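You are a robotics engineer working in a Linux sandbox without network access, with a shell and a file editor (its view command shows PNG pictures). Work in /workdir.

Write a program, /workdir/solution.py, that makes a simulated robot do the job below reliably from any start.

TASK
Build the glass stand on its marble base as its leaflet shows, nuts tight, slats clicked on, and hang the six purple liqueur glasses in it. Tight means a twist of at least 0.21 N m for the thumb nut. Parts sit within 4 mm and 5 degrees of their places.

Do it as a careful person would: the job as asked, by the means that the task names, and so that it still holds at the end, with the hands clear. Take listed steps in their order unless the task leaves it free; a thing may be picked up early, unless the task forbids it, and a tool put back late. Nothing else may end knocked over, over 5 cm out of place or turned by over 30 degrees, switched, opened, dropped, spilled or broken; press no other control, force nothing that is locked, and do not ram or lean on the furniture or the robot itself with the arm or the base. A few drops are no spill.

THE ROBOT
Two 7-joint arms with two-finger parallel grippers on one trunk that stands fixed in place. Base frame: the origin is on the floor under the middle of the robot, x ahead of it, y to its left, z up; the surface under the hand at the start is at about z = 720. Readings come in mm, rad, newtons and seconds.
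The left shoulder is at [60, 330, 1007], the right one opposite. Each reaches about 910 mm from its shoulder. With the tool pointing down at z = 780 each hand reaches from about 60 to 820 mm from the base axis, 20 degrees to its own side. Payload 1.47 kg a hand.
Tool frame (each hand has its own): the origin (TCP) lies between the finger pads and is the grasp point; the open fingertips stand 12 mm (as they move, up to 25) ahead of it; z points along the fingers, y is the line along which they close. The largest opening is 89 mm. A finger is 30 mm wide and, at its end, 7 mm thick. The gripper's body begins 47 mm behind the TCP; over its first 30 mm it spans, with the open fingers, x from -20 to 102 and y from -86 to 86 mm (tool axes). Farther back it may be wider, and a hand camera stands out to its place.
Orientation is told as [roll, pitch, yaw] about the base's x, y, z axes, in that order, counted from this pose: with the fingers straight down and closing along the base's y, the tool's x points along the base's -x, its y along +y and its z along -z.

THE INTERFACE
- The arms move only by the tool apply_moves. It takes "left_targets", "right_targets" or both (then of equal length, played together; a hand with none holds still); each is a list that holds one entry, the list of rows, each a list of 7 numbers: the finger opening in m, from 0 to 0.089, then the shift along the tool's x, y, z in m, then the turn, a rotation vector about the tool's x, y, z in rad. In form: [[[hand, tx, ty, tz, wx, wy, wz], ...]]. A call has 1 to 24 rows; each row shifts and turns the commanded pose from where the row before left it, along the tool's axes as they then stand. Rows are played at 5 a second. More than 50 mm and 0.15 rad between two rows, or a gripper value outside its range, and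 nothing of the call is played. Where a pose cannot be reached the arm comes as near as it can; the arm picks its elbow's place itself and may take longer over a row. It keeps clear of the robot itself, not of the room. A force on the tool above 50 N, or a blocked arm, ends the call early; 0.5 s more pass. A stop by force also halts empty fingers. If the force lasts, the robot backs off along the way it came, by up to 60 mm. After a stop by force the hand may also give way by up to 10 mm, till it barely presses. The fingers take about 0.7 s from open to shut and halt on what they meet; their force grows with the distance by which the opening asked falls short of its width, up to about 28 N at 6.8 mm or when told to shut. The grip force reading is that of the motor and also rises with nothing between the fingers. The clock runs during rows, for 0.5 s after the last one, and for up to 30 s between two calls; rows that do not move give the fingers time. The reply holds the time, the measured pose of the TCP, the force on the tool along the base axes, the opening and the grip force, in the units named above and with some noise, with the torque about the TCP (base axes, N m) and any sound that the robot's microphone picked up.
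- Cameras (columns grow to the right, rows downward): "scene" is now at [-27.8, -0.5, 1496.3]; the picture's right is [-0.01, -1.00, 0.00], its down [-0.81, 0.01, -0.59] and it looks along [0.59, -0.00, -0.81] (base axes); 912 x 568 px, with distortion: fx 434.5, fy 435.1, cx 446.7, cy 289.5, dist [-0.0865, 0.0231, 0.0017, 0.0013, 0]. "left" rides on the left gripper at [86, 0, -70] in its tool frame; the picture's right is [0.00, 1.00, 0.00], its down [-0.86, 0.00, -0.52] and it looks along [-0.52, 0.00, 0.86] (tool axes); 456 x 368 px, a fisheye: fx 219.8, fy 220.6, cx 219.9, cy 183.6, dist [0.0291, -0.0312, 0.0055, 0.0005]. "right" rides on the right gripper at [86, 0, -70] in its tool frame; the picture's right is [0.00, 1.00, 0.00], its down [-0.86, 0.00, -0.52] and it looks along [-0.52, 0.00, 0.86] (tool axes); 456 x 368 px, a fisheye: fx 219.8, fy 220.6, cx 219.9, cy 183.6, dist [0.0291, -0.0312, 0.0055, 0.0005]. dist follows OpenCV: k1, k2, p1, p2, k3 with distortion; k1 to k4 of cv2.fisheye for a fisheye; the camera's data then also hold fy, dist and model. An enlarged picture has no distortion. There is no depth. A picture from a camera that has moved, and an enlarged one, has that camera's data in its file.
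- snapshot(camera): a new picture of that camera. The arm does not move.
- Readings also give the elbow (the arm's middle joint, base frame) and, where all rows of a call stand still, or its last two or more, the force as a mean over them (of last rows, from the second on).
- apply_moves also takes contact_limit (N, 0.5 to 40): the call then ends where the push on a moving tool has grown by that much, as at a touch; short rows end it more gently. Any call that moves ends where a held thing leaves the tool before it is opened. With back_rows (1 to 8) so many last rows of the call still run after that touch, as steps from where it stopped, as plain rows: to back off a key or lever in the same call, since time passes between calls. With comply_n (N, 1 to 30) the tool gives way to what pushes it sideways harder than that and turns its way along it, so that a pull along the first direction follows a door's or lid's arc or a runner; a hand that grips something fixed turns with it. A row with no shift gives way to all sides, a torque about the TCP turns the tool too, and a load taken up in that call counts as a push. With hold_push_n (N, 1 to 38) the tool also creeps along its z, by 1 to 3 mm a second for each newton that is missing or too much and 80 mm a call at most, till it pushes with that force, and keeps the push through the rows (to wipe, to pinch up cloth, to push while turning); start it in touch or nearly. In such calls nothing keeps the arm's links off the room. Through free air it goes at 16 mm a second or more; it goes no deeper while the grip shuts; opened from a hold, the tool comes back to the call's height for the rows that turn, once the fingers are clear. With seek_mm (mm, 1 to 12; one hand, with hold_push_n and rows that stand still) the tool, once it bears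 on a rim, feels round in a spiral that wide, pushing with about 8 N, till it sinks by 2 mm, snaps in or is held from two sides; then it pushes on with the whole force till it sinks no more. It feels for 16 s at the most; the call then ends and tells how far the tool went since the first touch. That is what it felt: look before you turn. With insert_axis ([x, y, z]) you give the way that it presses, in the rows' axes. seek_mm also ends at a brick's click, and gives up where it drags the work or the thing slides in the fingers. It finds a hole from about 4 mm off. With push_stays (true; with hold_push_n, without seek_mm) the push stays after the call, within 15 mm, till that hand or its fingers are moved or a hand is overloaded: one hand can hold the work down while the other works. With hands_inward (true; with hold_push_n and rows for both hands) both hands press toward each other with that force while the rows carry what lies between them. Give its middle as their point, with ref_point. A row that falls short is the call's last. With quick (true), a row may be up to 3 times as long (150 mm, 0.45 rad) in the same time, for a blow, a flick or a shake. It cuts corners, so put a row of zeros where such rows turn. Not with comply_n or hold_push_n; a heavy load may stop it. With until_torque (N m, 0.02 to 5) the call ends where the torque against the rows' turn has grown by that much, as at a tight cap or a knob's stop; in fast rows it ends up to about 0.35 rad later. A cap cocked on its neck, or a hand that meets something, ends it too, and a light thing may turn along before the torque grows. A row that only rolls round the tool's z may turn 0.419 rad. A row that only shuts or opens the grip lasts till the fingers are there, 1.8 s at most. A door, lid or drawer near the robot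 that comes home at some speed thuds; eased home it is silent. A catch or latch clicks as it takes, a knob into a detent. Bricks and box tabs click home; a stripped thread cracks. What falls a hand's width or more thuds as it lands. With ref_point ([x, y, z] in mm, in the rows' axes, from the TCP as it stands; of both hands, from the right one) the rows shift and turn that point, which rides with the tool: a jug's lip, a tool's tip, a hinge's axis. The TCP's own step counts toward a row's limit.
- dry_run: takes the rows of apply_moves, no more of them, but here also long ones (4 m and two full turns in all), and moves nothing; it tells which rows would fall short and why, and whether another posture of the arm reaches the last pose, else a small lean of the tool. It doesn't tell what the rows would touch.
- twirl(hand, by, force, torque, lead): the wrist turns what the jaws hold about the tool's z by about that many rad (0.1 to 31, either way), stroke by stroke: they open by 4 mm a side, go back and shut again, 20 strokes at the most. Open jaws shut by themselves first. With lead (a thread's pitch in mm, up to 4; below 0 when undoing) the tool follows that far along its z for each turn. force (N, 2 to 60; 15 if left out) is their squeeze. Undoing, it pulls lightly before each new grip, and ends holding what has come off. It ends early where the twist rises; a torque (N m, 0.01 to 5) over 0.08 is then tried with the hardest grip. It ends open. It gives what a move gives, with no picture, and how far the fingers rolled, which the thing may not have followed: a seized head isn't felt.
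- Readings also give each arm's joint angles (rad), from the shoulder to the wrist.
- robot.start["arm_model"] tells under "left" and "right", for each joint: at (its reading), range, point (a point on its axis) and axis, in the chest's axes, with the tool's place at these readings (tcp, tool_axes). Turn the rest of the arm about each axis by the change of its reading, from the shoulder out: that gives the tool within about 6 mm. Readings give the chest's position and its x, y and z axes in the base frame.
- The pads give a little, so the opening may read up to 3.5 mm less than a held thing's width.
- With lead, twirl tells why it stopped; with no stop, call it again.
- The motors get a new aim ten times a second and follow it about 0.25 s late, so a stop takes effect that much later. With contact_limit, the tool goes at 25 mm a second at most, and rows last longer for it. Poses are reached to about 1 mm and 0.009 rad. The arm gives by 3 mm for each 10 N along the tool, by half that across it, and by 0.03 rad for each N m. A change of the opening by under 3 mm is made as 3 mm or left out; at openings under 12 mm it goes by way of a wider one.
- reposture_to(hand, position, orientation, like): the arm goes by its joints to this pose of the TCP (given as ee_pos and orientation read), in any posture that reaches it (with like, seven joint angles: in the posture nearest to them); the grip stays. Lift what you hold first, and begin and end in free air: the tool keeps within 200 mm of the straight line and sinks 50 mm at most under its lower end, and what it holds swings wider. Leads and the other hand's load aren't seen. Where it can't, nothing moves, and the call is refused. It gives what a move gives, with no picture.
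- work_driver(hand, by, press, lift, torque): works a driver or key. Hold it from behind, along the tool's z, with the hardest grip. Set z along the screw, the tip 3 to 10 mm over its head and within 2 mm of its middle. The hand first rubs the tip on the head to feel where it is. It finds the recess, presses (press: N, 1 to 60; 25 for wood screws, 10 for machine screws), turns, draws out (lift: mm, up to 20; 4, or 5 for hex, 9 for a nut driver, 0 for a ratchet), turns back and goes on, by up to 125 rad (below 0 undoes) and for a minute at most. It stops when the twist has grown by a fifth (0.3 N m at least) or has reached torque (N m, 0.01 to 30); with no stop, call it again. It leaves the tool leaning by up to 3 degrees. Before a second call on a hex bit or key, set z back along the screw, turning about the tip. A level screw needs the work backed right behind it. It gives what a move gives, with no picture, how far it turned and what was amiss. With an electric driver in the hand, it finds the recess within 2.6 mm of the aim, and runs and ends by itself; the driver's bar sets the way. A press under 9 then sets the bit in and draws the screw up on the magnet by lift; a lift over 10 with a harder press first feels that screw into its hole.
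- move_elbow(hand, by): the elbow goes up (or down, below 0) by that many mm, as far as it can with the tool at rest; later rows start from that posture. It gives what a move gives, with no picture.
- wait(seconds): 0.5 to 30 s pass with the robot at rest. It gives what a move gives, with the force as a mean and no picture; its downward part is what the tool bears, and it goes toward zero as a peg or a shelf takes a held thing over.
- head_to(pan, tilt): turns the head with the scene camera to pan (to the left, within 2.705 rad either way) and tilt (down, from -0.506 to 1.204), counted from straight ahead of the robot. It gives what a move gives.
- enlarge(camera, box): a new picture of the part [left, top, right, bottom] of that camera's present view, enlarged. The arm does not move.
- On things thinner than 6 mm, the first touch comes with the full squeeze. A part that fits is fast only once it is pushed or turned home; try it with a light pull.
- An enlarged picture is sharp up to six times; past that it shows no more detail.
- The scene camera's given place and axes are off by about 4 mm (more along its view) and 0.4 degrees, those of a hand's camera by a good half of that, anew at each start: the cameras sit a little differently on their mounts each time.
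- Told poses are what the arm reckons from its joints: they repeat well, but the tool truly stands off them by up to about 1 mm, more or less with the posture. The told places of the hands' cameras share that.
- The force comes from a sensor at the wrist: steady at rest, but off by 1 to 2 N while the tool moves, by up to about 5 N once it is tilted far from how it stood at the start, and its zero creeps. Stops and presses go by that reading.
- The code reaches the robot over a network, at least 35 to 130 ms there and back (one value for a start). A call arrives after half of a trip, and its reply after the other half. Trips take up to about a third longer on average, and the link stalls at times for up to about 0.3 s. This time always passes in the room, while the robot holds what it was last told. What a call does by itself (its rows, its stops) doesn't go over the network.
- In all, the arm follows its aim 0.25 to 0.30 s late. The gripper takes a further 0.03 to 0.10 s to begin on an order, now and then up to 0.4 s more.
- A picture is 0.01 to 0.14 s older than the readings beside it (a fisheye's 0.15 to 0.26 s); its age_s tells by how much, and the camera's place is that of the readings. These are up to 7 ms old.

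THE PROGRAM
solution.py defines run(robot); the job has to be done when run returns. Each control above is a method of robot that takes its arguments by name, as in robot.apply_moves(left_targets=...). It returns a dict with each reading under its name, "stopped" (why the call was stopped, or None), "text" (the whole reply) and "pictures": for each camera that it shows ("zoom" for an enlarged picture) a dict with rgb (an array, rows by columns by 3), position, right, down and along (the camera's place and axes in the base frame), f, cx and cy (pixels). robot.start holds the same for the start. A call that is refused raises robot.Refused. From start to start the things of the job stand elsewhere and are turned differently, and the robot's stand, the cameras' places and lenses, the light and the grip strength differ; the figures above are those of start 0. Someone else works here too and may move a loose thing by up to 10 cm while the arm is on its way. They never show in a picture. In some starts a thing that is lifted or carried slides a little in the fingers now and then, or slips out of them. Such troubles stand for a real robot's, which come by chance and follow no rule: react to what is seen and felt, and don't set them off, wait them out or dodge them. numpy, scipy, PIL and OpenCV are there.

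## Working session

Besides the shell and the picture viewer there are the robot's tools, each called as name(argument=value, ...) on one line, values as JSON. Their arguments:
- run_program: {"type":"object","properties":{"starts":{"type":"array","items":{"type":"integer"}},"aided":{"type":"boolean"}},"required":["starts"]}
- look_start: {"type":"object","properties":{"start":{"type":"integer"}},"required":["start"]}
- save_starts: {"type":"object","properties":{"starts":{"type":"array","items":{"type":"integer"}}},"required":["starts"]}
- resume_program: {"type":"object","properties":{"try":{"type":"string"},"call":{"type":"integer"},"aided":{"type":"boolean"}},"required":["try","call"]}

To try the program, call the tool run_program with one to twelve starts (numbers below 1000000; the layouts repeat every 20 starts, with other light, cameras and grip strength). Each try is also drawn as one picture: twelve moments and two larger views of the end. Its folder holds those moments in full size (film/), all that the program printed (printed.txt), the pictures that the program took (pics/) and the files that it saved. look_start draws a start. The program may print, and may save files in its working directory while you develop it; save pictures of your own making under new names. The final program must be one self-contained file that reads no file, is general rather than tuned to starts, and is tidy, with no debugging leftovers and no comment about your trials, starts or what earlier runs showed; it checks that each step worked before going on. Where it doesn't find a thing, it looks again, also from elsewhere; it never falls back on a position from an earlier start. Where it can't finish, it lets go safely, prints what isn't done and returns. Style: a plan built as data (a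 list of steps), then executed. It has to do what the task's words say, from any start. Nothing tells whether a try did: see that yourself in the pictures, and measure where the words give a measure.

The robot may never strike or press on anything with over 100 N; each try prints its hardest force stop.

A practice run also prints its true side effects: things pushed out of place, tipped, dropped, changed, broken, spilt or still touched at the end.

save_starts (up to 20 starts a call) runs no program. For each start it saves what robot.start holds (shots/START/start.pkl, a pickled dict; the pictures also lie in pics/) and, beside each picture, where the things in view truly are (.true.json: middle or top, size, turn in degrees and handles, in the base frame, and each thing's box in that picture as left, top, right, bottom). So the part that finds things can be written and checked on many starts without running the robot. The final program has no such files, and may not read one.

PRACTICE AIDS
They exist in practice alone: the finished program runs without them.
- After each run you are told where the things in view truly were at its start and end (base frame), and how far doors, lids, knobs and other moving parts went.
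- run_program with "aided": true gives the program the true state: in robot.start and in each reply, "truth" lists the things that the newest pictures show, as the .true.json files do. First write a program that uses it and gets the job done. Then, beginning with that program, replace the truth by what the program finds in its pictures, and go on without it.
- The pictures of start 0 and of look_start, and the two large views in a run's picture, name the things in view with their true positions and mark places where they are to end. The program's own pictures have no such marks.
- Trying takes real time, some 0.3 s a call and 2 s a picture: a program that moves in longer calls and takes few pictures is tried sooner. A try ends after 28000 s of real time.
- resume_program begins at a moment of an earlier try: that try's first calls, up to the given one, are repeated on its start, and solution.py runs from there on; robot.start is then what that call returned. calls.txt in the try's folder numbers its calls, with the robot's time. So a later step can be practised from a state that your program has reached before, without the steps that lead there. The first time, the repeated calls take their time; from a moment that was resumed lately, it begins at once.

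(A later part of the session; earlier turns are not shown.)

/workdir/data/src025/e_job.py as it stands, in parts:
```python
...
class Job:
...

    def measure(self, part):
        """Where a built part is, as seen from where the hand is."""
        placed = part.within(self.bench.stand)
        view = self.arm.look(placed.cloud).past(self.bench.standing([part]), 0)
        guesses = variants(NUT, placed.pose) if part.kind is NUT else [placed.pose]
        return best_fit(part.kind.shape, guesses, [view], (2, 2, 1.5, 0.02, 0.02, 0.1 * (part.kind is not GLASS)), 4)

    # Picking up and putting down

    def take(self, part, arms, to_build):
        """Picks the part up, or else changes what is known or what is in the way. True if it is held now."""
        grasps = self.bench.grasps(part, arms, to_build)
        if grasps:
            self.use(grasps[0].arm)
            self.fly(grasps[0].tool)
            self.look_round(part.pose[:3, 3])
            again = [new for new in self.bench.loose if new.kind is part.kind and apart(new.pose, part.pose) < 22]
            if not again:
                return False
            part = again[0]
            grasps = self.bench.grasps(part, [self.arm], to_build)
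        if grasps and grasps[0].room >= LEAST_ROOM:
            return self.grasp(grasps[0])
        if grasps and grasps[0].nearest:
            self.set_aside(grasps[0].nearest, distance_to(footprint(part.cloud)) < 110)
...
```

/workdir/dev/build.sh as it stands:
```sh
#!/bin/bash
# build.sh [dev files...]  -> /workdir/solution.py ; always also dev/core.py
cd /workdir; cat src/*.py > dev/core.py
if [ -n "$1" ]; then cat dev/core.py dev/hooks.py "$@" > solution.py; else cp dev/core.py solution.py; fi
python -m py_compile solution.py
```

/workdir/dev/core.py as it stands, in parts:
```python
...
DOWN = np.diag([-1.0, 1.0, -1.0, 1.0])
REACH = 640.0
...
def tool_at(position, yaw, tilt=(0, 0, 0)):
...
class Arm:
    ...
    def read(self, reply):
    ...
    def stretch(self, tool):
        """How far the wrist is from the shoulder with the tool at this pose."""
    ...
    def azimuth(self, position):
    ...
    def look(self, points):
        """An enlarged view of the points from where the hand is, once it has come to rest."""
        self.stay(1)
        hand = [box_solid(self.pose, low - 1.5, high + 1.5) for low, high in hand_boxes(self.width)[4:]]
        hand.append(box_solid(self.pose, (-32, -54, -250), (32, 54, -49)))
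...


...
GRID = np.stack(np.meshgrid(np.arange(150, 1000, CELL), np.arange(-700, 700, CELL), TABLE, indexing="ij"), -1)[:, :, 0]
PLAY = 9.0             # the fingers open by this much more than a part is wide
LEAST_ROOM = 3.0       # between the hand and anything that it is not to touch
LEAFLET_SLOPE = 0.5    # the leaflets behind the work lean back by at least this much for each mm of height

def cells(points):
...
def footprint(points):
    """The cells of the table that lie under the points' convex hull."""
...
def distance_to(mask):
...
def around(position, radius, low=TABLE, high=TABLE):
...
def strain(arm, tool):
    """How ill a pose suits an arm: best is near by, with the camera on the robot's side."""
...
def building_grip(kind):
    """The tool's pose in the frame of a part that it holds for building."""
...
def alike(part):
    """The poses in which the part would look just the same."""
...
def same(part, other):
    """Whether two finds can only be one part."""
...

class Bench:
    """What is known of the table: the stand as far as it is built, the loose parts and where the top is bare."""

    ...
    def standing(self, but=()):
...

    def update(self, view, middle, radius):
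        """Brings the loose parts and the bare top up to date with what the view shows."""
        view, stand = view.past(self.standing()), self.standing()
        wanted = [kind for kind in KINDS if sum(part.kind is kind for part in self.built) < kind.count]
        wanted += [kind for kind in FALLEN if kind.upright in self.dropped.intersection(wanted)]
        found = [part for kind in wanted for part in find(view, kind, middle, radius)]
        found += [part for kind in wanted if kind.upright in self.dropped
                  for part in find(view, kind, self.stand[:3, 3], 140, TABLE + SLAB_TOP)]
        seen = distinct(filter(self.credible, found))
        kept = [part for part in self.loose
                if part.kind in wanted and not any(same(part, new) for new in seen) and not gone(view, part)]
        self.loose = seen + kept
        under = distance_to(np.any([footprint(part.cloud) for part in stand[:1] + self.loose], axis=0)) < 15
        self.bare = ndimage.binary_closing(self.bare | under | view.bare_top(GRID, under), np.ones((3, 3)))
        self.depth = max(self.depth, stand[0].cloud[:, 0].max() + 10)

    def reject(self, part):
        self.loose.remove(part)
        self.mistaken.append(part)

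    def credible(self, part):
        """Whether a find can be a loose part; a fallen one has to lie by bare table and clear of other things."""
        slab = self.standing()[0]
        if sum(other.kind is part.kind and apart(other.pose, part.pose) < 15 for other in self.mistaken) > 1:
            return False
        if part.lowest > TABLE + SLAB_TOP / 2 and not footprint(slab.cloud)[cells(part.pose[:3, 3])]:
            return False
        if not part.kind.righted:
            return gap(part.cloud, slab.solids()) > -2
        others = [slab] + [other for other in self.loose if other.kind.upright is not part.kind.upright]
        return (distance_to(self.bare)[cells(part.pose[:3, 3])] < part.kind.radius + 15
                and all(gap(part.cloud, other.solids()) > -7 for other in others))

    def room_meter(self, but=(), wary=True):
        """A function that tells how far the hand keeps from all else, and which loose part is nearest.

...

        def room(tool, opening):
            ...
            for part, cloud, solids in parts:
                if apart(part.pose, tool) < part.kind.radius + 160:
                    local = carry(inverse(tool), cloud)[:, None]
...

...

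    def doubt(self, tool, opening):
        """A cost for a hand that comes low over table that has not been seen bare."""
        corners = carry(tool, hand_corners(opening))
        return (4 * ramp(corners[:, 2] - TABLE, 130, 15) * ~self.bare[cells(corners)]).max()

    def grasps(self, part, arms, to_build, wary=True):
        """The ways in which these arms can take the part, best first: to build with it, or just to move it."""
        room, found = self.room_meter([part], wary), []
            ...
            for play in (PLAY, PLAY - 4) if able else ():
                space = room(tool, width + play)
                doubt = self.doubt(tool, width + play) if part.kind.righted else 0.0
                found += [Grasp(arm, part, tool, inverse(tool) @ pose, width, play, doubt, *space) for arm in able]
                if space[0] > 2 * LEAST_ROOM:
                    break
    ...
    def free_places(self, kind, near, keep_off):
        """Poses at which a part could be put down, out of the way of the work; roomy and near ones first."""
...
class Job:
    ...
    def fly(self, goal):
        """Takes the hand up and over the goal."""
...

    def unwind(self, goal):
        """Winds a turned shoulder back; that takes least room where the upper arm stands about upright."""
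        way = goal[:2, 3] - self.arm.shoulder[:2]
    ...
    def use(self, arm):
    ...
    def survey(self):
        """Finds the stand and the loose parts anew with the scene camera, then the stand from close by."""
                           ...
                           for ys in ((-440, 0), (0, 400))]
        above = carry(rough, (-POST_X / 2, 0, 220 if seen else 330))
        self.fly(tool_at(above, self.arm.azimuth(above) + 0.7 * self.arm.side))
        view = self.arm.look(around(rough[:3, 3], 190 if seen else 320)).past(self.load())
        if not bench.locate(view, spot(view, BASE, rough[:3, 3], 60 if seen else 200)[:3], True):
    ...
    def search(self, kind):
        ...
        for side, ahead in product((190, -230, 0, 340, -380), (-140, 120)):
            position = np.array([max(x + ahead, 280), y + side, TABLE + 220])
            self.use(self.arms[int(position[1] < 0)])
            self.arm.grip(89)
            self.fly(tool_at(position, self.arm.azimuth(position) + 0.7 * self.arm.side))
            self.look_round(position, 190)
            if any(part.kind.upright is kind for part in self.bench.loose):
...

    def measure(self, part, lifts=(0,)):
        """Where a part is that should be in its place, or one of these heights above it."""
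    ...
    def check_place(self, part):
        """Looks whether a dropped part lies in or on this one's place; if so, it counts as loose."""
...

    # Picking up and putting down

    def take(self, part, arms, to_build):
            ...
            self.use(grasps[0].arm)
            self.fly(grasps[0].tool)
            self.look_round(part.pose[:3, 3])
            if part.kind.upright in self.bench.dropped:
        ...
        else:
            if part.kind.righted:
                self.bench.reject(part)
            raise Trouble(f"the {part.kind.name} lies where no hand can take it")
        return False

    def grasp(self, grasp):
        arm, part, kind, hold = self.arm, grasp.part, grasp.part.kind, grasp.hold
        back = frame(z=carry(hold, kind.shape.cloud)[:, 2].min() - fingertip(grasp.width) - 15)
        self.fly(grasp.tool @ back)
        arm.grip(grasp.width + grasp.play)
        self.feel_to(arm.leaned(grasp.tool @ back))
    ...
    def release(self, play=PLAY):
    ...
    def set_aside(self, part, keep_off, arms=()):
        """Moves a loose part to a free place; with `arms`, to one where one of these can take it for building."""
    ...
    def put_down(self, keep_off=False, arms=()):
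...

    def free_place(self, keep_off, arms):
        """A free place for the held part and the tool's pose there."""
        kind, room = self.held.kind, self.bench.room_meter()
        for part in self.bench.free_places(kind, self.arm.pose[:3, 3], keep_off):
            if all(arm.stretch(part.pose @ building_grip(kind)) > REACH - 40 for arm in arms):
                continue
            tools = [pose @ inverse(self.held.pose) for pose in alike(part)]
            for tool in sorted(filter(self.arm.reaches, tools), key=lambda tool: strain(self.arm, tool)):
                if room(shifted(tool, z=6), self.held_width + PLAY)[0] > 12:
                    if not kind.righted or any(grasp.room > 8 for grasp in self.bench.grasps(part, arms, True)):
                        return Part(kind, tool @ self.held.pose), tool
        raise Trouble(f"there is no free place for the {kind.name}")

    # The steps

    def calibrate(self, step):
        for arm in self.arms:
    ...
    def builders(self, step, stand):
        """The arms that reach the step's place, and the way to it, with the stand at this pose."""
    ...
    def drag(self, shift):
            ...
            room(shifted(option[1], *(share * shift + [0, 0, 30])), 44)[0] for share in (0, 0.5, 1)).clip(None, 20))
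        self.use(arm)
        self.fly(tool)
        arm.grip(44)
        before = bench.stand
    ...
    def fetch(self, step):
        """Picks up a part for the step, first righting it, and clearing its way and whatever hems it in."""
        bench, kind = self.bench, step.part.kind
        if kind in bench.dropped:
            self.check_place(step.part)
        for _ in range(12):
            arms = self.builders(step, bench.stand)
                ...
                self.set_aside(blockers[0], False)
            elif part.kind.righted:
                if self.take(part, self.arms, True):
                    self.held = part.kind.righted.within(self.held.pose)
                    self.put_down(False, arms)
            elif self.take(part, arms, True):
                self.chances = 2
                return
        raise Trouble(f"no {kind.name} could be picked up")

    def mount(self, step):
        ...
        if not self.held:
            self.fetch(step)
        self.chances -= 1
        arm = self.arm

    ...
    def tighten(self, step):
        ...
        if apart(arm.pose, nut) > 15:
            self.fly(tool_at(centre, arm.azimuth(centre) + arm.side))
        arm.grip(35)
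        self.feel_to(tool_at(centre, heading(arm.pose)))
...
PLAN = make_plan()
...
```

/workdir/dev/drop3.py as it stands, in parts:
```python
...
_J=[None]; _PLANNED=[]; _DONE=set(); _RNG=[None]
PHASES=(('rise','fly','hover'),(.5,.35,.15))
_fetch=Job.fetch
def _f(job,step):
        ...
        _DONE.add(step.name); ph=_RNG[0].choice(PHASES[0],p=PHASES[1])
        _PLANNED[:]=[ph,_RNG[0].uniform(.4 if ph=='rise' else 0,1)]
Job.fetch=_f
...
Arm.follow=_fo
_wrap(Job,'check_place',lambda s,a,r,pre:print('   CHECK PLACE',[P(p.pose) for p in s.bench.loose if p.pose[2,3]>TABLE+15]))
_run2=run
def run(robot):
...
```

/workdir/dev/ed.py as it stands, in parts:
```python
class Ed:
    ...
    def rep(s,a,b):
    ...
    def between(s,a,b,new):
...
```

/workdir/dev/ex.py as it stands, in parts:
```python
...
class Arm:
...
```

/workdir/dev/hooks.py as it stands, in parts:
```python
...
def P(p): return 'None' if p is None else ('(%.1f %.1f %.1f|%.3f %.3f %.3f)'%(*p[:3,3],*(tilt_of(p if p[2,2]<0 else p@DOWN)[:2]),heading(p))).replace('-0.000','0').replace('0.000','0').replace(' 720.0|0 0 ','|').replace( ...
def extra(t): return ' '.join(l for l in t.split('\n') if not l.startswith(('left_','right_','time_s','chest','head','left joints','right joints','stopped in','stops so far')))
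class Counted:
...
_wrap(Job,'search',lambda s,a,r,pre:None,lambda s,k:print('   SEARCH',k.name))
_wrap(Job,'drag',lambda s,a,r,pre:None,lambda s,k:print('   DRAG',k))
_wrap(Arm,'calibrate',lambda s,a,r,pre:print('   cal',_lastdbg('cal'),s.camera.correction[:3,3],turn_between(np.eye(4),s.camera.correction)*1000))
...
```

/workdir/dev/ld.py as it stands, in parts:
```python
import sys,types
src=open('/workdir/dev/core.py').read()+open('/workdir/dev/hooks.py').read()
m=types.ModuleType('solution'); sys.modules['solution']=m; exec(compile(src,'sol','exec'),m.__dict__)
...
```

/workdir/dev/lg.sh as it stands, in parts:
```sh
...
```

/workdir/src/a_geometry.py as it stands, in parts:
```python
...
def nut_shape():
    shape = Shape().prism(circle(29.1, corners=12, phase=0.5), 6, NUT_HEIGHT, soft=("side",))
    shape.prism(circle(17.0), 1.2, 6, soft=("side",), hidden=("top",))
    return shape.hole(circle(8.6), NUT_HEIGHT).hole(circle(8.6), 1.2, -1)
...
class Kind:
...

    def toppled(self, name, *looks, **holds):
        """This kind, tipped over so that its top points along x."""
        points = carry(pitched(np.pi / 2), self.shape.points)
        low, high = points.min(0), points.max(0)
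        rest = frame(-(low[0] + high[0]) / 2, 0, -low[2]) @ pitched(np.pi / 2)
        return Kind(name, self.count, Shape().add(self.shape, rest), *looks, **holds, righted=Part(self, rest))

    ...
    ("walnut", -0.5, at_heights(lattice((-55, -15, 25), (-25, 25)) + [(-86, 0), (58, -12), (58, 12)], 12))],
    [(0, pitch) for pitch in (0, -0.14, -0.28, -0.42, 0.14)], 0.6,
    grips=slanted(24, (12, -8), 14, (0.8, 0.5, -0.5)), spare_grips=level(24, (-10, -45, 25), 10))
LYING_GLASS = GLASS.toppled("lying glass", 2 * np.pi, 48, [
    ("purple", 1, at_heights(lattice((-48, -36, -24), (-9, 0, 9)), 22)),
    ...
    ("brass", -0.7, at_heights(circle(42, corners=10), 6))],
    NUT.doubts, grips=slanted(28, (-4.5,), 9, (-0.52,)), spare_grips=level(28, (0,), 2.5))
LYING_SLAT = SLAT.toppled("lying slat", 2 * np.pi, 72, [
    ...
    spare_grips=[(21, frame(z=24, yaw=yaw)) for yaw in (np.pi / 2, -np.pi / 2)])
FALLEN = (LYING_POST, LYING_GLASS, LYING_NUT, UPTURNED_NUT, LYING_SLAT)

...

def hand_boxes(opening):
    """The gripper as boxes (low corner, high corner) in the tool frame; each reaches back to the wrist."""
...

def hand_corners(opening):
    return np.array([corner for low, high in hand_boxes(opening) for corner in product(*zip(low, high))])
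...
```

View /tmp/m.png

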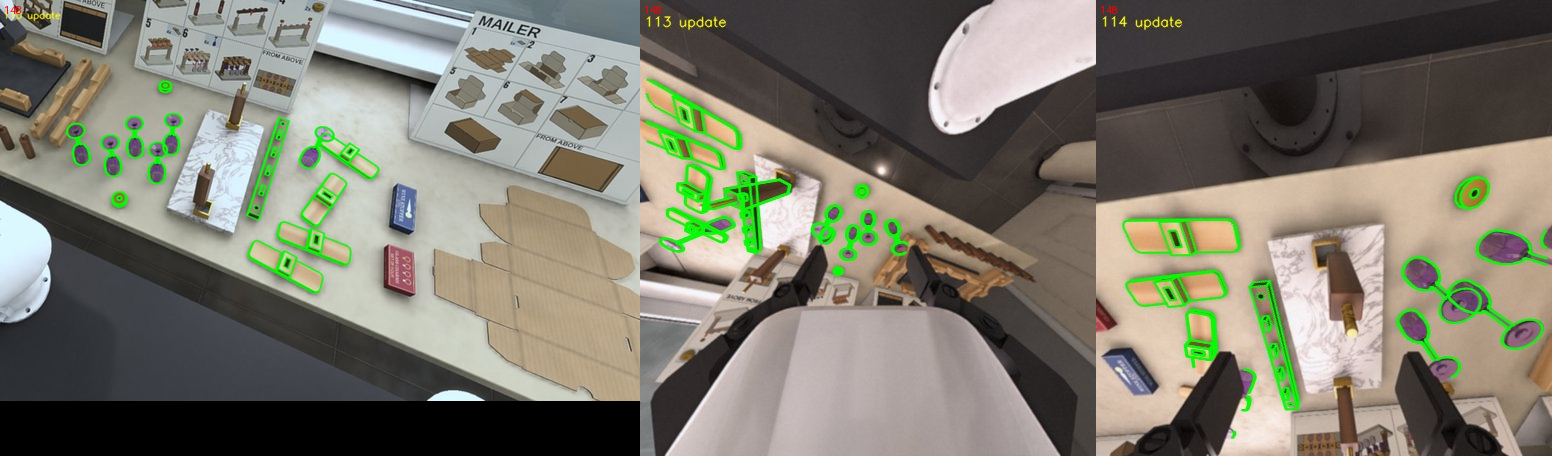

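```bash
cd /workdir; cp -r src data/src032; cat > /tmp/e.py <<'EOF'
from ed import *
# ---- geometry
A.rep('''    def toppled(self, name, *looks, **holds):
        """This kind, tipped over so that its top points along x."""
        points = carry(pitched(np.pi / 2), self.shape.points)
        low, high = points.min(0), points.max(0)
        rest = frame(-(low[0] + high[0]) / 2, 0, -low[2]) @ pitched(np.pi / 2)
''','''    def toppled(self, name, *looks, yaw=0.0, **holds):
        """This kind, turned by the yaw and tipped over so that its top points along x."""
        tip_over = pitched(np.pi / 2) @ frame(yaw=yaw)
        points = carry(tip_over, self.shape.points)
        low, high = points.min(0), points.max(0)
        rest = frame(-(low[0] + high[0]) / 2, 0, -low[2]) @ tip_over
''')
A.rep('circle(17.0), 1.2, 6','circle(17.4), 1.2, 6')
A.rep('''(0, -0.14, -0.28, -0.42, 0.14)], 0.6,
    grips=slanted(24, (12, -8), 14, (0.8, 0.5, -0.5)), spare_grips=level(24, (-10, -45, 25), 10))
''','''(0, -0.14, -0.28, -0.42, 0.14)], 0.65,
    grips=slanted(24, (12, -8), 14, (0.8, 0.5, -0.5)), spare_grips=level(24, (-10, -45, 25), 10))
LYING_BEAM = BEAM.toppled("lying beam", 2 * np.pi, 240, [
    ("walnut", 1, at_heights(lattice((-12, -2), np.linspace(-128, 128, 9)), 24)),
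    ("walnut", 0.5, at_heights(lattice((11,), TENON_X), 16)),
    ("walnut", -0.5, at_heights(lattice((-30, 18), (-125, -52, 0, 52, 125)), 12)),
    ("walnut", -0.3, at_heights(lattice((-7,), (-144, 144)), 12))],
    yawed(2 * np.pi, 2), 0.65, yaw=np.pi / 2,
    grips=[(width, frame(y=y) @ tips) for width, tips in slanted(16.6, (16.5,), 9, (-0.55,)) for y in TENON_X[1:3]],
    spare_grips=[(18, frame(-7, 0, 10, yaw)) for yaw in (np.pi / 2, -np.pi / 2)])
''')
A.rep('grips=slanted(28, (-4.5,), 9, (-0.52,)), spare_grips=level(28, (0,), 2.5))','grips=slanted(28, (-7.8,), 11.4, (-0.72,)), spare_grips=level(28, (0,), 3.5))')
A.rep('FALLEN = (LYING_POST, LYING_GLASS,','FALLEN = (LYING_POST, LYING_BEAM, LYING_GLASS,')
A.between('def hand_boxes(opening):','def hand_corners','''def finger_boxes(opening):
    """The fingers as boxes (low corner, high corner) in the tool frame; each reaches back to the wrist."""
    tip, half, boxes = fingertip(opening), opening / 2, []
    knuckle = np.interp(opening, (0, 24, 44, 89), (52, 63, 72, 87))
    for low, high, depth, wide in ((half, half + 7, tip, 15), (half, half + 13, tip - 10, 15),
                                   (half, half + 20, tip - 38, 19), (half, half + 34, tip - 50, 19),
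                                   (half, knuckle, tip - 60, 9)):
        boxes += [((-wide, low, -250), (wide, high, depth)), ((-wide, -high, -250), (wide, -low, depth))]
    return np.array(boxes, float)


def hand_boxes(opening):
    """The gripper's body, its camera, the wrist and the fingers as such boxes."""
    body = [((-32, -54, -250), (32, 54, -46)), ((-40, -54, -250), (40, 54, -80)), ((-62, -25, -250), (0, 25, -83))]
    camera, wrist = ((0, -16, -250), (105, 16, -64)), ((-60, -60, -310), (60, 60, -150))
    return np.r_[body + [camera, wrist], finger_boxes(opening)]


''')
C.rep('hand_boxes(self.width)[4:]','finger_boxes(self.width)')
# ---- bench
D.rep('''class Bench:
''','''def number_of(kind, parts):
    return sum(part.kind is kind for part in parts)


def overlap(part, other):
    """The share of a part's footprint that lies within the other's."""
    return footprint(other.cloud)[footprint(part.cloud)].mean()


class Bench:
''')
D.between('    def update(self','    def reject','''    def update(self, view, middle, radius):
        """Brings the loose parts and the bare top up to date with what the view shows."""
        view, slab = view.past(self.standing()), self.standing()[0]
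        self.loose = [part for part in self.loose if not gone(view, part)]
        wanted = [kind for kind in KINDS if number_of(kind, self.built) < kind.count]
        astray = [kind for kind in KINDS + FALLEN if kind.upright in wanted and self.astray(kind.upright)]
        wanted += [kind for kind in astray if kind.righted]
        found = [part for kind in wanted for part in find(view, kind, middle, radius)]
        ledges = [(kind, slab, SLAB_TOP) for kind in astray]
        ledges += [(kind, part, SLAT_PLATE) for kind, part in product(astray, self.loose)
                   if kind.upright is NUT and part.kind is SLAT]
        for kind, ledge, height in ledges:
            found += [part for part in find(view, kind, ledge.pose[:3, 3], ledge.kind.radius, TABLE + height)
                      if overlap(part, ledge) > 0.5]
        seen = distinct(filter(self.credible, found))
        self.loose = seen + [part for part in self.loose
                             if part.kind in wanted and not any(same(part, new) for new in seen)]
        upright = [slab] + [part for part in self.loose if not part.kind.righted]
        under = distance_to(np.any([footprint(part.cloud) for part in upright], axis=0)) < 15
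        self.bare = ndimage.binary_closing(self.bare | under | view.bare_top(GRID, under), np.ones((3, 3)))
        self.depth = max(self.depth, slab.cloud[:, 0].max() + 10)

    def astray(self, kind):
        """Whether a part of this kind may lie anyhow: one was dropped, or is missed since something else was."""
        return kind in self.dropped or bool(self.dropped) and number_of(kind, self.built + self.loose) < kind.count

''')
D.between('    def credible(self','    def room_meter','''    def credible(self, part):
        """Whether a find can be a loose part; a fallen one has to lie by bare table and clear of other things."""
        slab = self.standing()[0]
        if sum(other.kind is part.kind and apart(other.pose, part.pose) < 15 for other in self.mistaken) > 1:
            return False
        if not part.kind.righted:
            return gap(part.cloud, slab.solids()) > -2
        others = [slab] + [other for other in self.loose if other.kind.upright is not part.kind.upright]
        return (distance_to(self.bare)[cells(part.pose[:3, 3])] < part.kind.radius + 15
                and all(gap(part.cloud, other.solids()) > -7 for other in others if not other.kind.righted)
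                and all(overlap(part, other) < 0.6 for other in others if other.kind.upright is BEAM))

''')
D.rep('if apart(part.pose, tool) < part.kind.radius + 160:','if apart(part.pose, tool) < part.kind.radius + 160 + 250 * lean(tool):')
D.between('    def doubt(self','    def grasps','''    def doubt(self, tool, opening):
        """A cost for a hand that comes low over table that has not been seen bare."""
        corners = carry(tool, hand_corners(opening))
        before_the_edge = ~np.maximum.accumulate(self.bare) & self.bare.any(0)
        return (4 * ramp(corners[:, 2] - TABLE, 130, 15) * ~(self.bare | before_the_edge)[cells(corners)]).max()

''')
D.rep('''                space = room(tool, width + play)
                doubt = self.doubt(tool, width + play) if part.kind.righted else 0.0
''','''                doubt = self.doubt(tool, width + play) if part.kind.righted else 0.0
                space = (0.0, None) if to_build and doubt > MOST_DOUBT else room(tool, width + play)
''')
D.rep('''LEAFLET_SLOPE = 0.5 ''','''MOST_DOUBT = 2.0       # for a slanting hand, that something unknown is in its way
LEAFLET_SLOPE = 0.5 ''')
# ---- job
E.rep('y + side, TABLE + 220])','y + side, TABLE + 290])')
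E.rep('''            self.fly(grasps[0].tool)
''','''            self.fly(tool_at(grasps[0].tool[:3, 3], heading(grasps[0].tool)))
''')
E.rep('''        else:
            if part.kind.righted:
                self.bench.reject(part)
            raise Trouble(f"the {part.kind.name} lies where no hand can take it")
''','''        elif part.kind.righted:
            self.bench.reject(part)
        else:
            raise Trouble(f"the {part.kind.name} lies where no hand can take it")
''')
E.between('    def free_place(self','    # The steps','''    def free_place(self, keep_off, arms):
        """A free place for the held part and the tool's pose there."""
        bench, kind, opening, room = self.bench, self.held.kind, self.held_width + PLAY, self.bench.room_meter()
        for part in bench.free_places(kind, self.arm.pose[:3, 3], keep_off):
            if all(arm.stretch(part.pose @ building_grip(kind)) > REACH - 40 for arm in arms):
                continue
            tools = [pose @ inverse(self.held.pose) for pose in alike(part)]
            for tool in sorted(filter(self.arm.reaches, tools), key=lambda tool: strain(self.arm, tool)):
                if lean(tool) > 0.4 and bench.doubt(tool, opening) > MOST_DOUBT:
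                    continue
                if room(shifted(tool, z=8), opening)[0] > 12:
                    if not kind.righted or any(grasp.room > 8 for grasp in bench.grasps(part, arms, True)):
                        return Part(kind, tool @ self.held.pose), tool
        raise Trouble(f"there is no free place for the {kind.name}")

''')
EOF
cd dev; PYTHONPATH=. python /tmp/e.py; cd ..; dev/build.sh dev/none.py; cat dev/drop2.py; cat dev/t23.py
```

```text
_grasp=Job.grasp
def run(robot):
    """Drops each first-taken part of the listed kinds on purpose, then lets the job's own code recover."""
    robot=Counted(robot); job=Job(robot)
    for step in PLAN[:2]: job.perform(step)
    def drop(kind,h):
        parts=[p for p in job.bench.loose if p.kind is kind]
        if not parts: return
        p=max(parts,key=lambda p:(job.bench.grasps(p,job.arms,True) or [Grasp(*[0]*6,-9,0)])[0].room)
        if not job.take(p,job.arms,True): print('not taken'); return
        arm=job.arm; at=job.load()[0].pose; k=int((h-30)/20)
        rows=arm.rows([shifted(arm.pose,z=20*(i+1)) for i in range(k+3)])
        for r in rows[max(0,k-1):]: r[0]=(job.held_width+3)/1000
        arm.read(robot.apply_moves(**{arm.name+'_targets':[rows]})); job.held=None; arm.opening=job.held_width+3
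        job.bench.dropped.add(kind); arm.grip(40); job.rise(); job.look_round(at[:3,3]); job.look_round(at[:3,3],70)
    def right(kind):
        for i in range(7):
            try:
                if job.held: job.put_down()
                ps=[p for p in job.bench.loose if p.kind.righted and p.kind.upright is kind]
                print('STATE',' '.join('%s%s%.2f'%(p.kind.name,P(p.pose),p.quality) for p in job.bench.loose if p.kind.upright is kind and (kind is not GLASS or p.kind.righted)))
                if not ps: return
                part=max(ps,key=lambda p:p.quality)
                if job.take(part,job.arms,True):
                    job.held=part.kind.righted.within(job.held.pose); job.put_down(False,job.arms)
                    at=job.bench.loose[-1].pose; job.fly(tool_at(at[:3,3],heading(job.arm.pose))); job.look_round(at[:3,3],90); job.look_round(at[:3,3],45)
            except (Trouble,robot.Refused) as e: print('trouble',e); job.survey()
    for kind,h in DROPS:
        print('STEP 99 drop',kind.name,'call',robot.n)
        try: drop(kind,h)
        except Trouble as e: print('trouble',e); job.survey()
        right(kind); job.bench.dropped.clear()
    job.park(); job.scene_view((250, 850), (-380, 480))
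DROPS=((POST,130),(POST,130),(NUT,130),(NUT,130),(GLASS,130),(GLASS,130))
from ld import *
import glob,os
import solution as S
from solution import Grasp
n=ch=0
for d in sorted(glob.glob('/workdir/runs/02[68]_*')):
    run=os.path.basename(d)
    for i in (3,4,5,6,8,10,11,12,13,14,15,16,17,18,19):
        if not os.path.exists(d+'/ck%02d.pkl'%i): continue
        job=ck(run,i); b=job.bench; b.dropped=set()
        if not hasattr(b,'bumps'): b.bumps=[]
        step=PLAN[i]; arms=job.builders(step,b.stand); kind=step.part.kind
        for p in b.loose:
            if p.kind is not kind: continue
            g=b.grasps(p,arms,True)
            if not g: continue
            g0=min(g,key=lambda x:x.cost-x.doubt); n+=1
            if g0 is not g[0] and g0.cost-g[0].cost>1e-6:
                ch+=1; print(run,i,kind.name,P(p.pose),'old %s w%.2f room %.1f d%.1f'%(g0.arm.name,g0.arm.wrist(g0.tool),g0.room,g0.doubt),'new %s w%.2f room %.1f d%.1f'%(g[0].arm.name,g[0].arm.wrist(g[0].tool),g[0].room,g[0].doubt))
print(n,ch)
```

```bash
cd /workdir; cat > /tmp/e.py <<'EOF'
from ed import *
E.between('    def measure(self','    # Picking up','''    def measure(self, part):
        """Where a part is that should be in its place."""
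        kind, placed = part.kind, part.within(self.bench.stand)
        view = self.arm.look(placed.cloud).past(self.bench.standing([part]), 0)
        guesses = variants(NUT, placed.pose) if kind is NUT else [placed.pose]
        return best_fit(kind.shape, guesses, [view], (2, 2, 1.5, 0.02, 0.02, 0.1 * (kind is not GLASS)), 4)

    def lodged(self, part):
        """Looks from two sides for a dropped part that lies in or on this one's place, straight or askew."""
        kind, place, views = part.kind, self.bench.stand @ part.pose, []
        above = carry(place, (0, 0, kind.height + 70))
        self.use(min(self.arms, key=lambda arm: arm.stretch(tool_at(above, 0))))
        for wrist in (0.5, 2.0):
            self.fly_over(above, wrist)
            self.arm.grip(89)
            view = self.arm.look(around(above, kind.radius + 25, place[2, 3], above[2] - 50))
            views.append(view.past(self.bench.standing(), 0))
        tilts = [(0, 0), *circle(0.3, corners=4), *circle(0.7, corners=8)]
        guesses = [nudged(place, np.r_[0, 0, lift, tilt, 0]) for lift, tilt in product(range(0, 22, 5), tilts)]
        seen = best_fit(kind.shape, guesses, views, (4, 4, 3, 0.1, 0.1, 0.2), 5)
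        seen = fit(kind.shape, seen.pose, views, (2, 2, 2, 0.05, 0.05, 0.2), 2)
        return Part(kind, seen.pose, seen.quality) if seen.quality > kind.sure + 0.1 else None

''')
E.rep('''    def unwind(self, goal):
''','''    def fly_over(self, position, wrist=0.7):
        self.fly(tool_at(position, self.arm.azimuth(position) + wrist * self.arm.side))

    def unwind(self, goal):
''')
E.rep('''        above = carry(rough, (-POST_X / 2, 0, 220 if seen else 330))
        self.fly(tool_at(above, self.arm.azimuth(above) + 0.7 * self.arm.side))
''','''        self.fly_over(carry(rough, (-POST_X / 2, 0, 220 if seen else 330)))
''')
E.rep('''            self.fly(tool_at(position, self.arm.azimuth(position) + 0.7 * self.arm.side))
''','''            self.fly_over(position)
''')
E.rep('''            self.fly(tool_at(centre, arm.azimuth(centre) + arm.side))
''','''            self.fly_over(centre, 1.0)
''')
E.rep('''        arm, part, kind, hold = self.arm, grasp.part, grasp.part.kind, grasp.hold
''','''        arm, part, kind, hold = grasp.arm, grasp.part, grasp.part.kind, grasp.hold
''')
E.rep('''        self.fly(grasp.tool @ back)
''','''        self.use(arm)
        self.fly(grasp.tool @ back)
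''')
E.rep('''        if kind in bench.dropped:
            self.check_place(step.part)
''','''        lodged = self.lodged(step.part) if kind in bench.dropped else None
        if lodged:
            bench.loose = [part for part in bench.loose if not same(part, lodged)] + [lodged]
            grasps = bench.grasps(lodged, self.builders(step, bench.stand), True)
            if grasps and grasps[0].room >= LEAST_ROOM and self.grasp(grasps[0]):
                return
''')
E.rep('''                self.chances = 2
                return
''','''                return
''')
E.rep('''            self.fetch(step)
''','''            self.fetch(step)
            self.chances = 2
''')
EOF
cd dev; PYTHONPATH=. python /tmp/e.py; cd ..
python - <<'EOF'
s=open('/workdir/dev/drop3.py').read()
s=s.replace("""_wrap(Job,'check_place',lambda s,a,r,pre:print('   CHECK PLACE',[P(p.pose) for p in s.bench.loose if p.pose[2,3]>TABLE+15]))\n""","")
open('/workdir/dev/drop3.py','w').write(s)
s=open('/workdir/dev/hooks.py').read()
s=s.replace("_wrap(Job,'drag'","_wrap(Job,'lodged',lambda s,a,r,pre:print('   LODGED',bool(r),P(inverse(s.bench.stand@a[0].pose)@_last['fit'].pose),_lastdbg('lodged')))\n_wrap(Job,'drag'")
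s=s.replace("'stopped in','stops so far'","'stopped in','stops so far','hardest press'")
open('/workdir/dev/hooks.py','w').write(s)
EOF
cat > dev/topple.py <<'EOF'
# lays a slat and the beam on their sides before the build; the job's own code has to right them
def _topple(job,lying):
    kind,rest=lying.righted.kind,lying.righted.pose; old=kind.grips
    for i in range(4):
        part=max([p for p in job.bench.loose if p.kind is kind],key=lambda p:abs(p.pose[1,3]-job.bench.stand[1,3]))
        kind.grips=[(w,inverse(rest)@t) for w,t in lying.grips]
        try: gs=job.bench.grasps(part,job.arms,True)
        finally: kind.grips=old
        print('   topple',kind.name,[(round(g.room),g.nearest and g.nearest.kind.name) for g in gs[:3]])
        if gs and gs[0].room>=LEAST_ROOM:
            if job.grasp(gs[0]): break
        else: job.set_aside(part,distance_to(footprint(part.cloud))<40,job.arms)
    else: return
    job.held=Part(lying,job.held.pose@inverse(rest),job.held.quality); job.put_down(False,job.arms)
    job.bench.loose.pop(); job.bench.dropped.add(kind.upright); print('TOPPLED',lying.name)
_bring=PLAN[2].action; _ONCE=[]
def _b2(job,step):
    _bring(job,step)
    for lying in TOPPLE:
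        if lying in _ONCE: continue
        _ONCE.append(lying)
        try: _topple(job,lying)
        except Trouble as e:
            print('topple failed',e)
            if job.held: job.release(); job.bench.dropped.add(lying.upright)
    job.survey()
PLAN[2].action=_b2
TOPPLE=(LYING_SLAT,LYING_BEAM)
EOF
dev/build.sh dev/none.py; cat > /tmp/t.py <<'EOF'
from ld import *
import glob,os,time
for d in sorted(glob.glob('/workdir/runs/031_*')):
    job=ck(os.path.basename(d),3); b=job.bench; out=[]
    for lying in (LYING_SLAT,LYING_BEAM):
        kind,rest=lying.righted.kind,lying.righted.pose; old=kind.grips
        part=max([p for p in b.loose if p.kind is kind],key=lambda p:abs(p.pose[1,3]-b.stand[1,3]))
        kind.grips=[(w,inverse(rest)@t) for w,t in lying.grips]
        gs=b.grasps(part,job.arms,True); kind.grips=old
        out.append([(round(g.room),g.nearest and g.nearest.kind.name) for g in gs[:2]])
        # as if lying in its place
        b.loose.remove(part)
        for yaw in (0,np.pi):
            lp=Part(lying,part.pose@frame(yaw=yaw+(np.pi/2 if kind is BEAM else 0)))
            gs=b.grasps(lp,job.arms,True); out.append([(round(g.room),round(g.doubt,1),g.nearest and g.nearest.kind.name) for g in gs[:1]])
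        w,t=lying.grips[0]; hold=inverse(t@DOWN@frame(z=-fingertip(w)))
        for arm in job.arms:
            job.arm=arm; job.held=lying.righted.within(hold); job.held_width=w; t0=time.time()
            try: out.append(P(job.free_place(False,job.arms)[0].pose))
            except Trouble: out.append('none')
            out.append('%.0fs'%(time.time()-t0))
        b.loose.append(part)
    print(d[-7:],str(out).replace('np.float64',''))
EOF
cd dev; time PYTHONPATH=. python /tmp/t.py
```

```text
Traceback (most recent call last):
  File "/tmp/t.py", line 1, in <module>
    from ld import *
  File "/workdir/dev/ld.py", line 3, in <module>
    m=types.ModuleType('solution'); sys.modules['solution']=m; exec(compile(src,'sol','exec'),m.__dict__)
                                                               ~~~~^^^^^^^^^^^^^^^^^^^^^^^^^^^^^^^^^^^^^^
  File "sol", line 11, in <module>
ModuleNotFoundError: No module named 'cv2'

real	0m0.069s
user	0m0.065s
sys	0m0.004s
```

```bash
cd /workdir/dev; python - <<'EOF'
from ld import *
import glob,os,collections
for d in sorted(glob.glob('/workdir/runs/031_*')):
    job=ck(os.path.basename(d),3); print(d[-7:],dict(collections.Counter(p.kind.name for p in job.bench.loose)))
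EOF
```

```text
start82 {'glass': 6, 'nut': 2, 'post': 2, 'beam': 1}
start88 {'slat': 4, 'glass': 6, 'beam': 1, 'nut': 2, 'post': 2}
start90 {'glass': 6, 'post': 2, 'nut': 2, 'slat': 4, 'beam': 1}
start91 {'nut': 2, 'beam': 1, 'glass': 6, 'post': 2, 'slat': 4}
start92 {'glass': 6, 'nut': 2, 'beam': 1, 'post': 2, 'slat': 4}
start93 {'slat': 4, 'glass': 6, 'nut': 2, 'post': 2, 'beam': 1}
start94 {'glass': 6, 'post': 2, 'nut': 2, 'beam': 1, 'slat': 4}
start95 {'glass': 6, 'nut': 2, 'post': 2, 'beam': 1, 'slat': 4}
start96 {'glass': 6, 'beam': 1, 'slat': 4, 'post': 2, 'nut': 2}
start97 {'glass': 6, 'nut': 2, 'post': 2, 'beam': 1, 'slat': 4}
start98 {'glass': 6, 'nut': 2, 'slat': 4, 'beam': 1, 'post': 2}
start99 {'glass': 6, 'beam': 1, 'post': 2, 'nut': 2, 'slat': 4}
```

```bash
cd /workdir; W=220 dev/lg.sh 031_start82 1 2 'joints' | head; python dev/mo.py 2 31/82:7,8; ls runs/031_start82/d00*
```

```text
STEP 1 find the kit  call 12 t 8 real 8
      #15 reposture_to  [411.1, 525.1, 1030.9] F [0.1, -0.2, -0.2] w 88.8 |  | 
   UNWIND [ 411.  525. 1031.] [-2.09  0.91  2.07  2.06 -0.76  1.61 -1.67] -> [-0.08 -0.28 -0.38  2.12 -0.11  1.29 -2.25]
   locate True None -> (417.2 61.9|0.003) q0.78 d[5]
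   locate True (417.2 61.9|0.003) -> (417.5 68.2|0.002) q0.97 d[6]
   update d7 g(447,212)92* g(363,213)92* g(308,282)88* g(507,181)76* g(249,236)73* g(564,199)71* n(331,351)90* n(230,74)80* p(428,360)87* p(560,328)85*
   update d8 g(447,212)92* g(363,214)88* g(507,181)77* g(249,236)72* g(564,199)72* g(308,282)88 n(230,74)79* n(331,351)90 p(560,329)87* p(428,360)87
   update d9 b(384,-39)79* g(447,212)91* g(363,213)91* g(308,282)88* g(249,235)80* g(507,181)75* g(564,199)73* n(331,351)90* n(230,74)81* p(561,329)90* p(428,361)89*
STEP 2 bring the base within reach  call 23 t 24 real 86
runs/031_start82/d001_cal.jpg
runs/031_start82/d002_cal.jpg
runs/031_start82/d003_cal.jpg
runs/031_start82/d004_cal.jpg
runs/031_start82/d005_locate.jpg
runs/031_start82/d006_locate.jpg
runs/031_start82/d007_update.jpg
runs/031_start82/d008_update.jpg
runs/031_start82/d009_update.jpg
```

View /tmp/m.png

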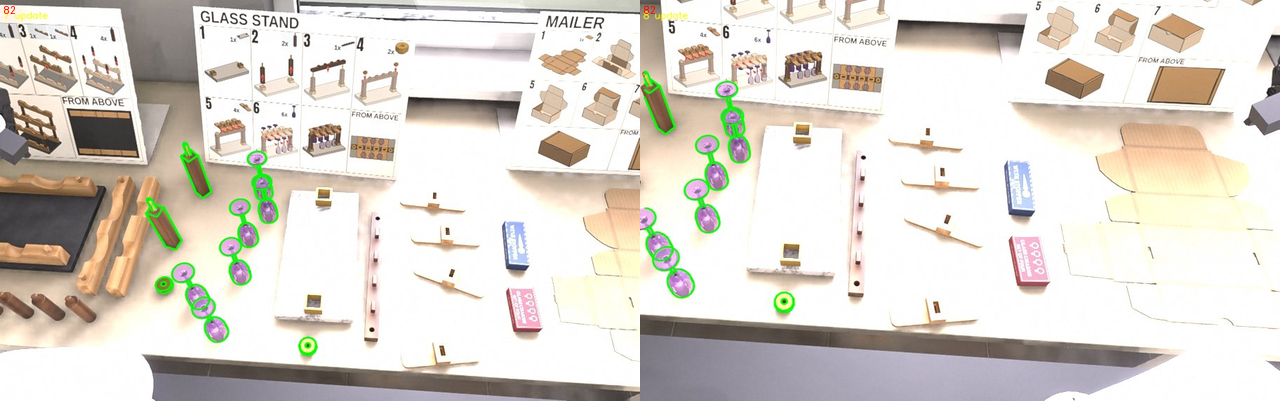

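```bash
cd /workdir/dev; sed -i "s#runs/031_\*#runs/031_start9*#" t25.py; time python t25.py
```

```text
start90 [[], [], [], 'none', '1s', '(720.0 -260.0|0.524)', '0s', [(15, 'slat'), (15, 'slat')], [(-8, (0.0), None)], [(2, (0.0), 'slat')], '(700.0 -170.0|1.571)', '0s', '(700.0 -170.0|1.571)', '0s']
start91 [[(22, 'beam'), (29, None)], [(13, (0.0), 'beam')], [], '(600.0 -110.0|0)', '0s', '(630.0 -180.0|1.047)', '0s', [(15, 'slat'), (15, 'slat')], [(4, (0.0), None)], [(10, (0.0), None)], '(280.0 -80.0|-1.571)', '0s', '(290.0 -130.0|-1.571)', '0s']
start92 [[(16, 'slat'), (16, 'slat')], [(3, (0.0), 'slat')], [(12, (0.0), 'slat')], '(470.0 -310.0|-1.571)', '0s', '(500.0 -290.0|-1.047)', '0s', [(15, 'slat'), (15, 'slat')], [(10, (0.0), None)], [(10, (0.0), None)], 'none', '1s', 'none', '1s']
start93 [[(16, 'slat'), (17, 'slat')], [(17, (0.0), 'slat')], [], '(680.0 -100.0|0.524)', '0s', '(690.0 -180.0|1.047)', '0s', [(36, None), (35, 'slat')], [(10, (0.0), None)], [(0, (4.0), None)], '(610.0 -200.0|0)', '0s', '(610.0 -200.0|0)', '0s']
start94 [[(8, None), (-1, None)], [(10, (0.4), None)], [(-13, (1.9), None)], '(610.0 -240.0|0)', '0s', '(640.0 -310.0|-0.524)', '0s', [(15, 'slat'), (18, 'slat')], [(8, (0.0), None)], [(10, (0.0), None)], '(450.0 -160.0|0)', '1s', '(280.0 -230.0|-1.571)', '0s']
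start95 [[(16, 'slat'), (14, 'slat')], [(3, (0.0), 'slat')], [(15, (0.4), 'slat')], '(470.0 -210.0|0)', '0s', '(560.0 -310.0|-2.618)', '0s', [(15, 'slat'), (19, 'slat')], [(3, (0.0), None)], [(9, (0.0), 'slat')], '(230.0 -40.0|-1.571)', '0s', '(230.0 -230.0|-1.571)', '0s']
start96 [[(16, 'slat'), (8, 'slat')], [(17, (0.0), 'slat')], [], '(280.0 -250.0|-2.618)', '0s', '(280.0 -270.0|-2.618)', '0s', [(15, 'slat'), (15, 'slat')], [(1, (0.0), None)], [(10, (0.0), None)], '(580.0 -250.0|1.571)', '0s', '(570.0 -340.0|1.571)', '0s']
start97 [[(19, 'slat'), (16, 'slat')], [(21, (0.0), 'slat')], [(24, (0.0), None)], '(560.0 -170.0|-2.094)', '0s', '(560.0 -270.0|-2.094)', '0s', [(15, 'slat'), (29, 'slat')], [(4, (0.0), None)], [(10, (0.0), None)], '(640.0 -210.0|1.571)', '0s', '(620.0 -290.0|1.571)', '0s']
start98 [[(23, None), (23, None)], [(18, (0.0), 'beam')], [(0, (3.3), None)], '(330.0 -250.0|0.524)', '0s', '(330.0 -280.0|-0.524)', '0s', [(15, 'slat'), (15, 'slat')], [(10, (0.0), None)], [(5, (0.0), 'slat')], '(300.0 -100.0|-1.571)', '0s', '(660.0 -390.0|1.047)', '0s']
start99 [[(16, 'slat'), (23, None)], [(10, (0.0), 'slat')], [(24, (0.0), None)], '(560.0 -150.0|0.524)', '0s', '(560.0 -250.0|-2.618)', '0s', [(15, 'slat'), (15, 'slat')], [(2, (0.0), None)], [(9, (0.0), 'slat')], '(640.0 -230.0|1.047)', '0s', '(600.0 -300.0|1.047)', '0s']
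real	0m10.958s
user	0m11.088s
sys	0m0.052s
```

```bash
cd /workdir; python - <<'EOF'
s=open('/workdir/dev/drop3.py').read()
s=s.replace("        _PLANNED[:]=[ph,_RNG[0].uniform(.4 if ph=='rise' else 0,1)]","        if _RNG[0].uniform()<CHANCE.get(step.part.kind.name,0): _PLANNED[:]=[ph,_RNG[0].uniform(.4 if ph=='rise' else 0,1)]")
s=s.replace("PHASES=((","CHANCE=dict(post=1,beam=1,nut=1,slat=1)\nPHASES=((",1)
open('/workdir/dev/drop3.py','w').write(s)
EOF
cat > dev/cfg.py <<'EOF'
CHANCE=dict(post=.3,beam=.3,nut=.5,slat=.4); PHASES=(('hover',),(1,))
EOF
dev/build.sh dev/drop3.py dev/topple.py dev/cfg.py
```

```text
(no output)
```

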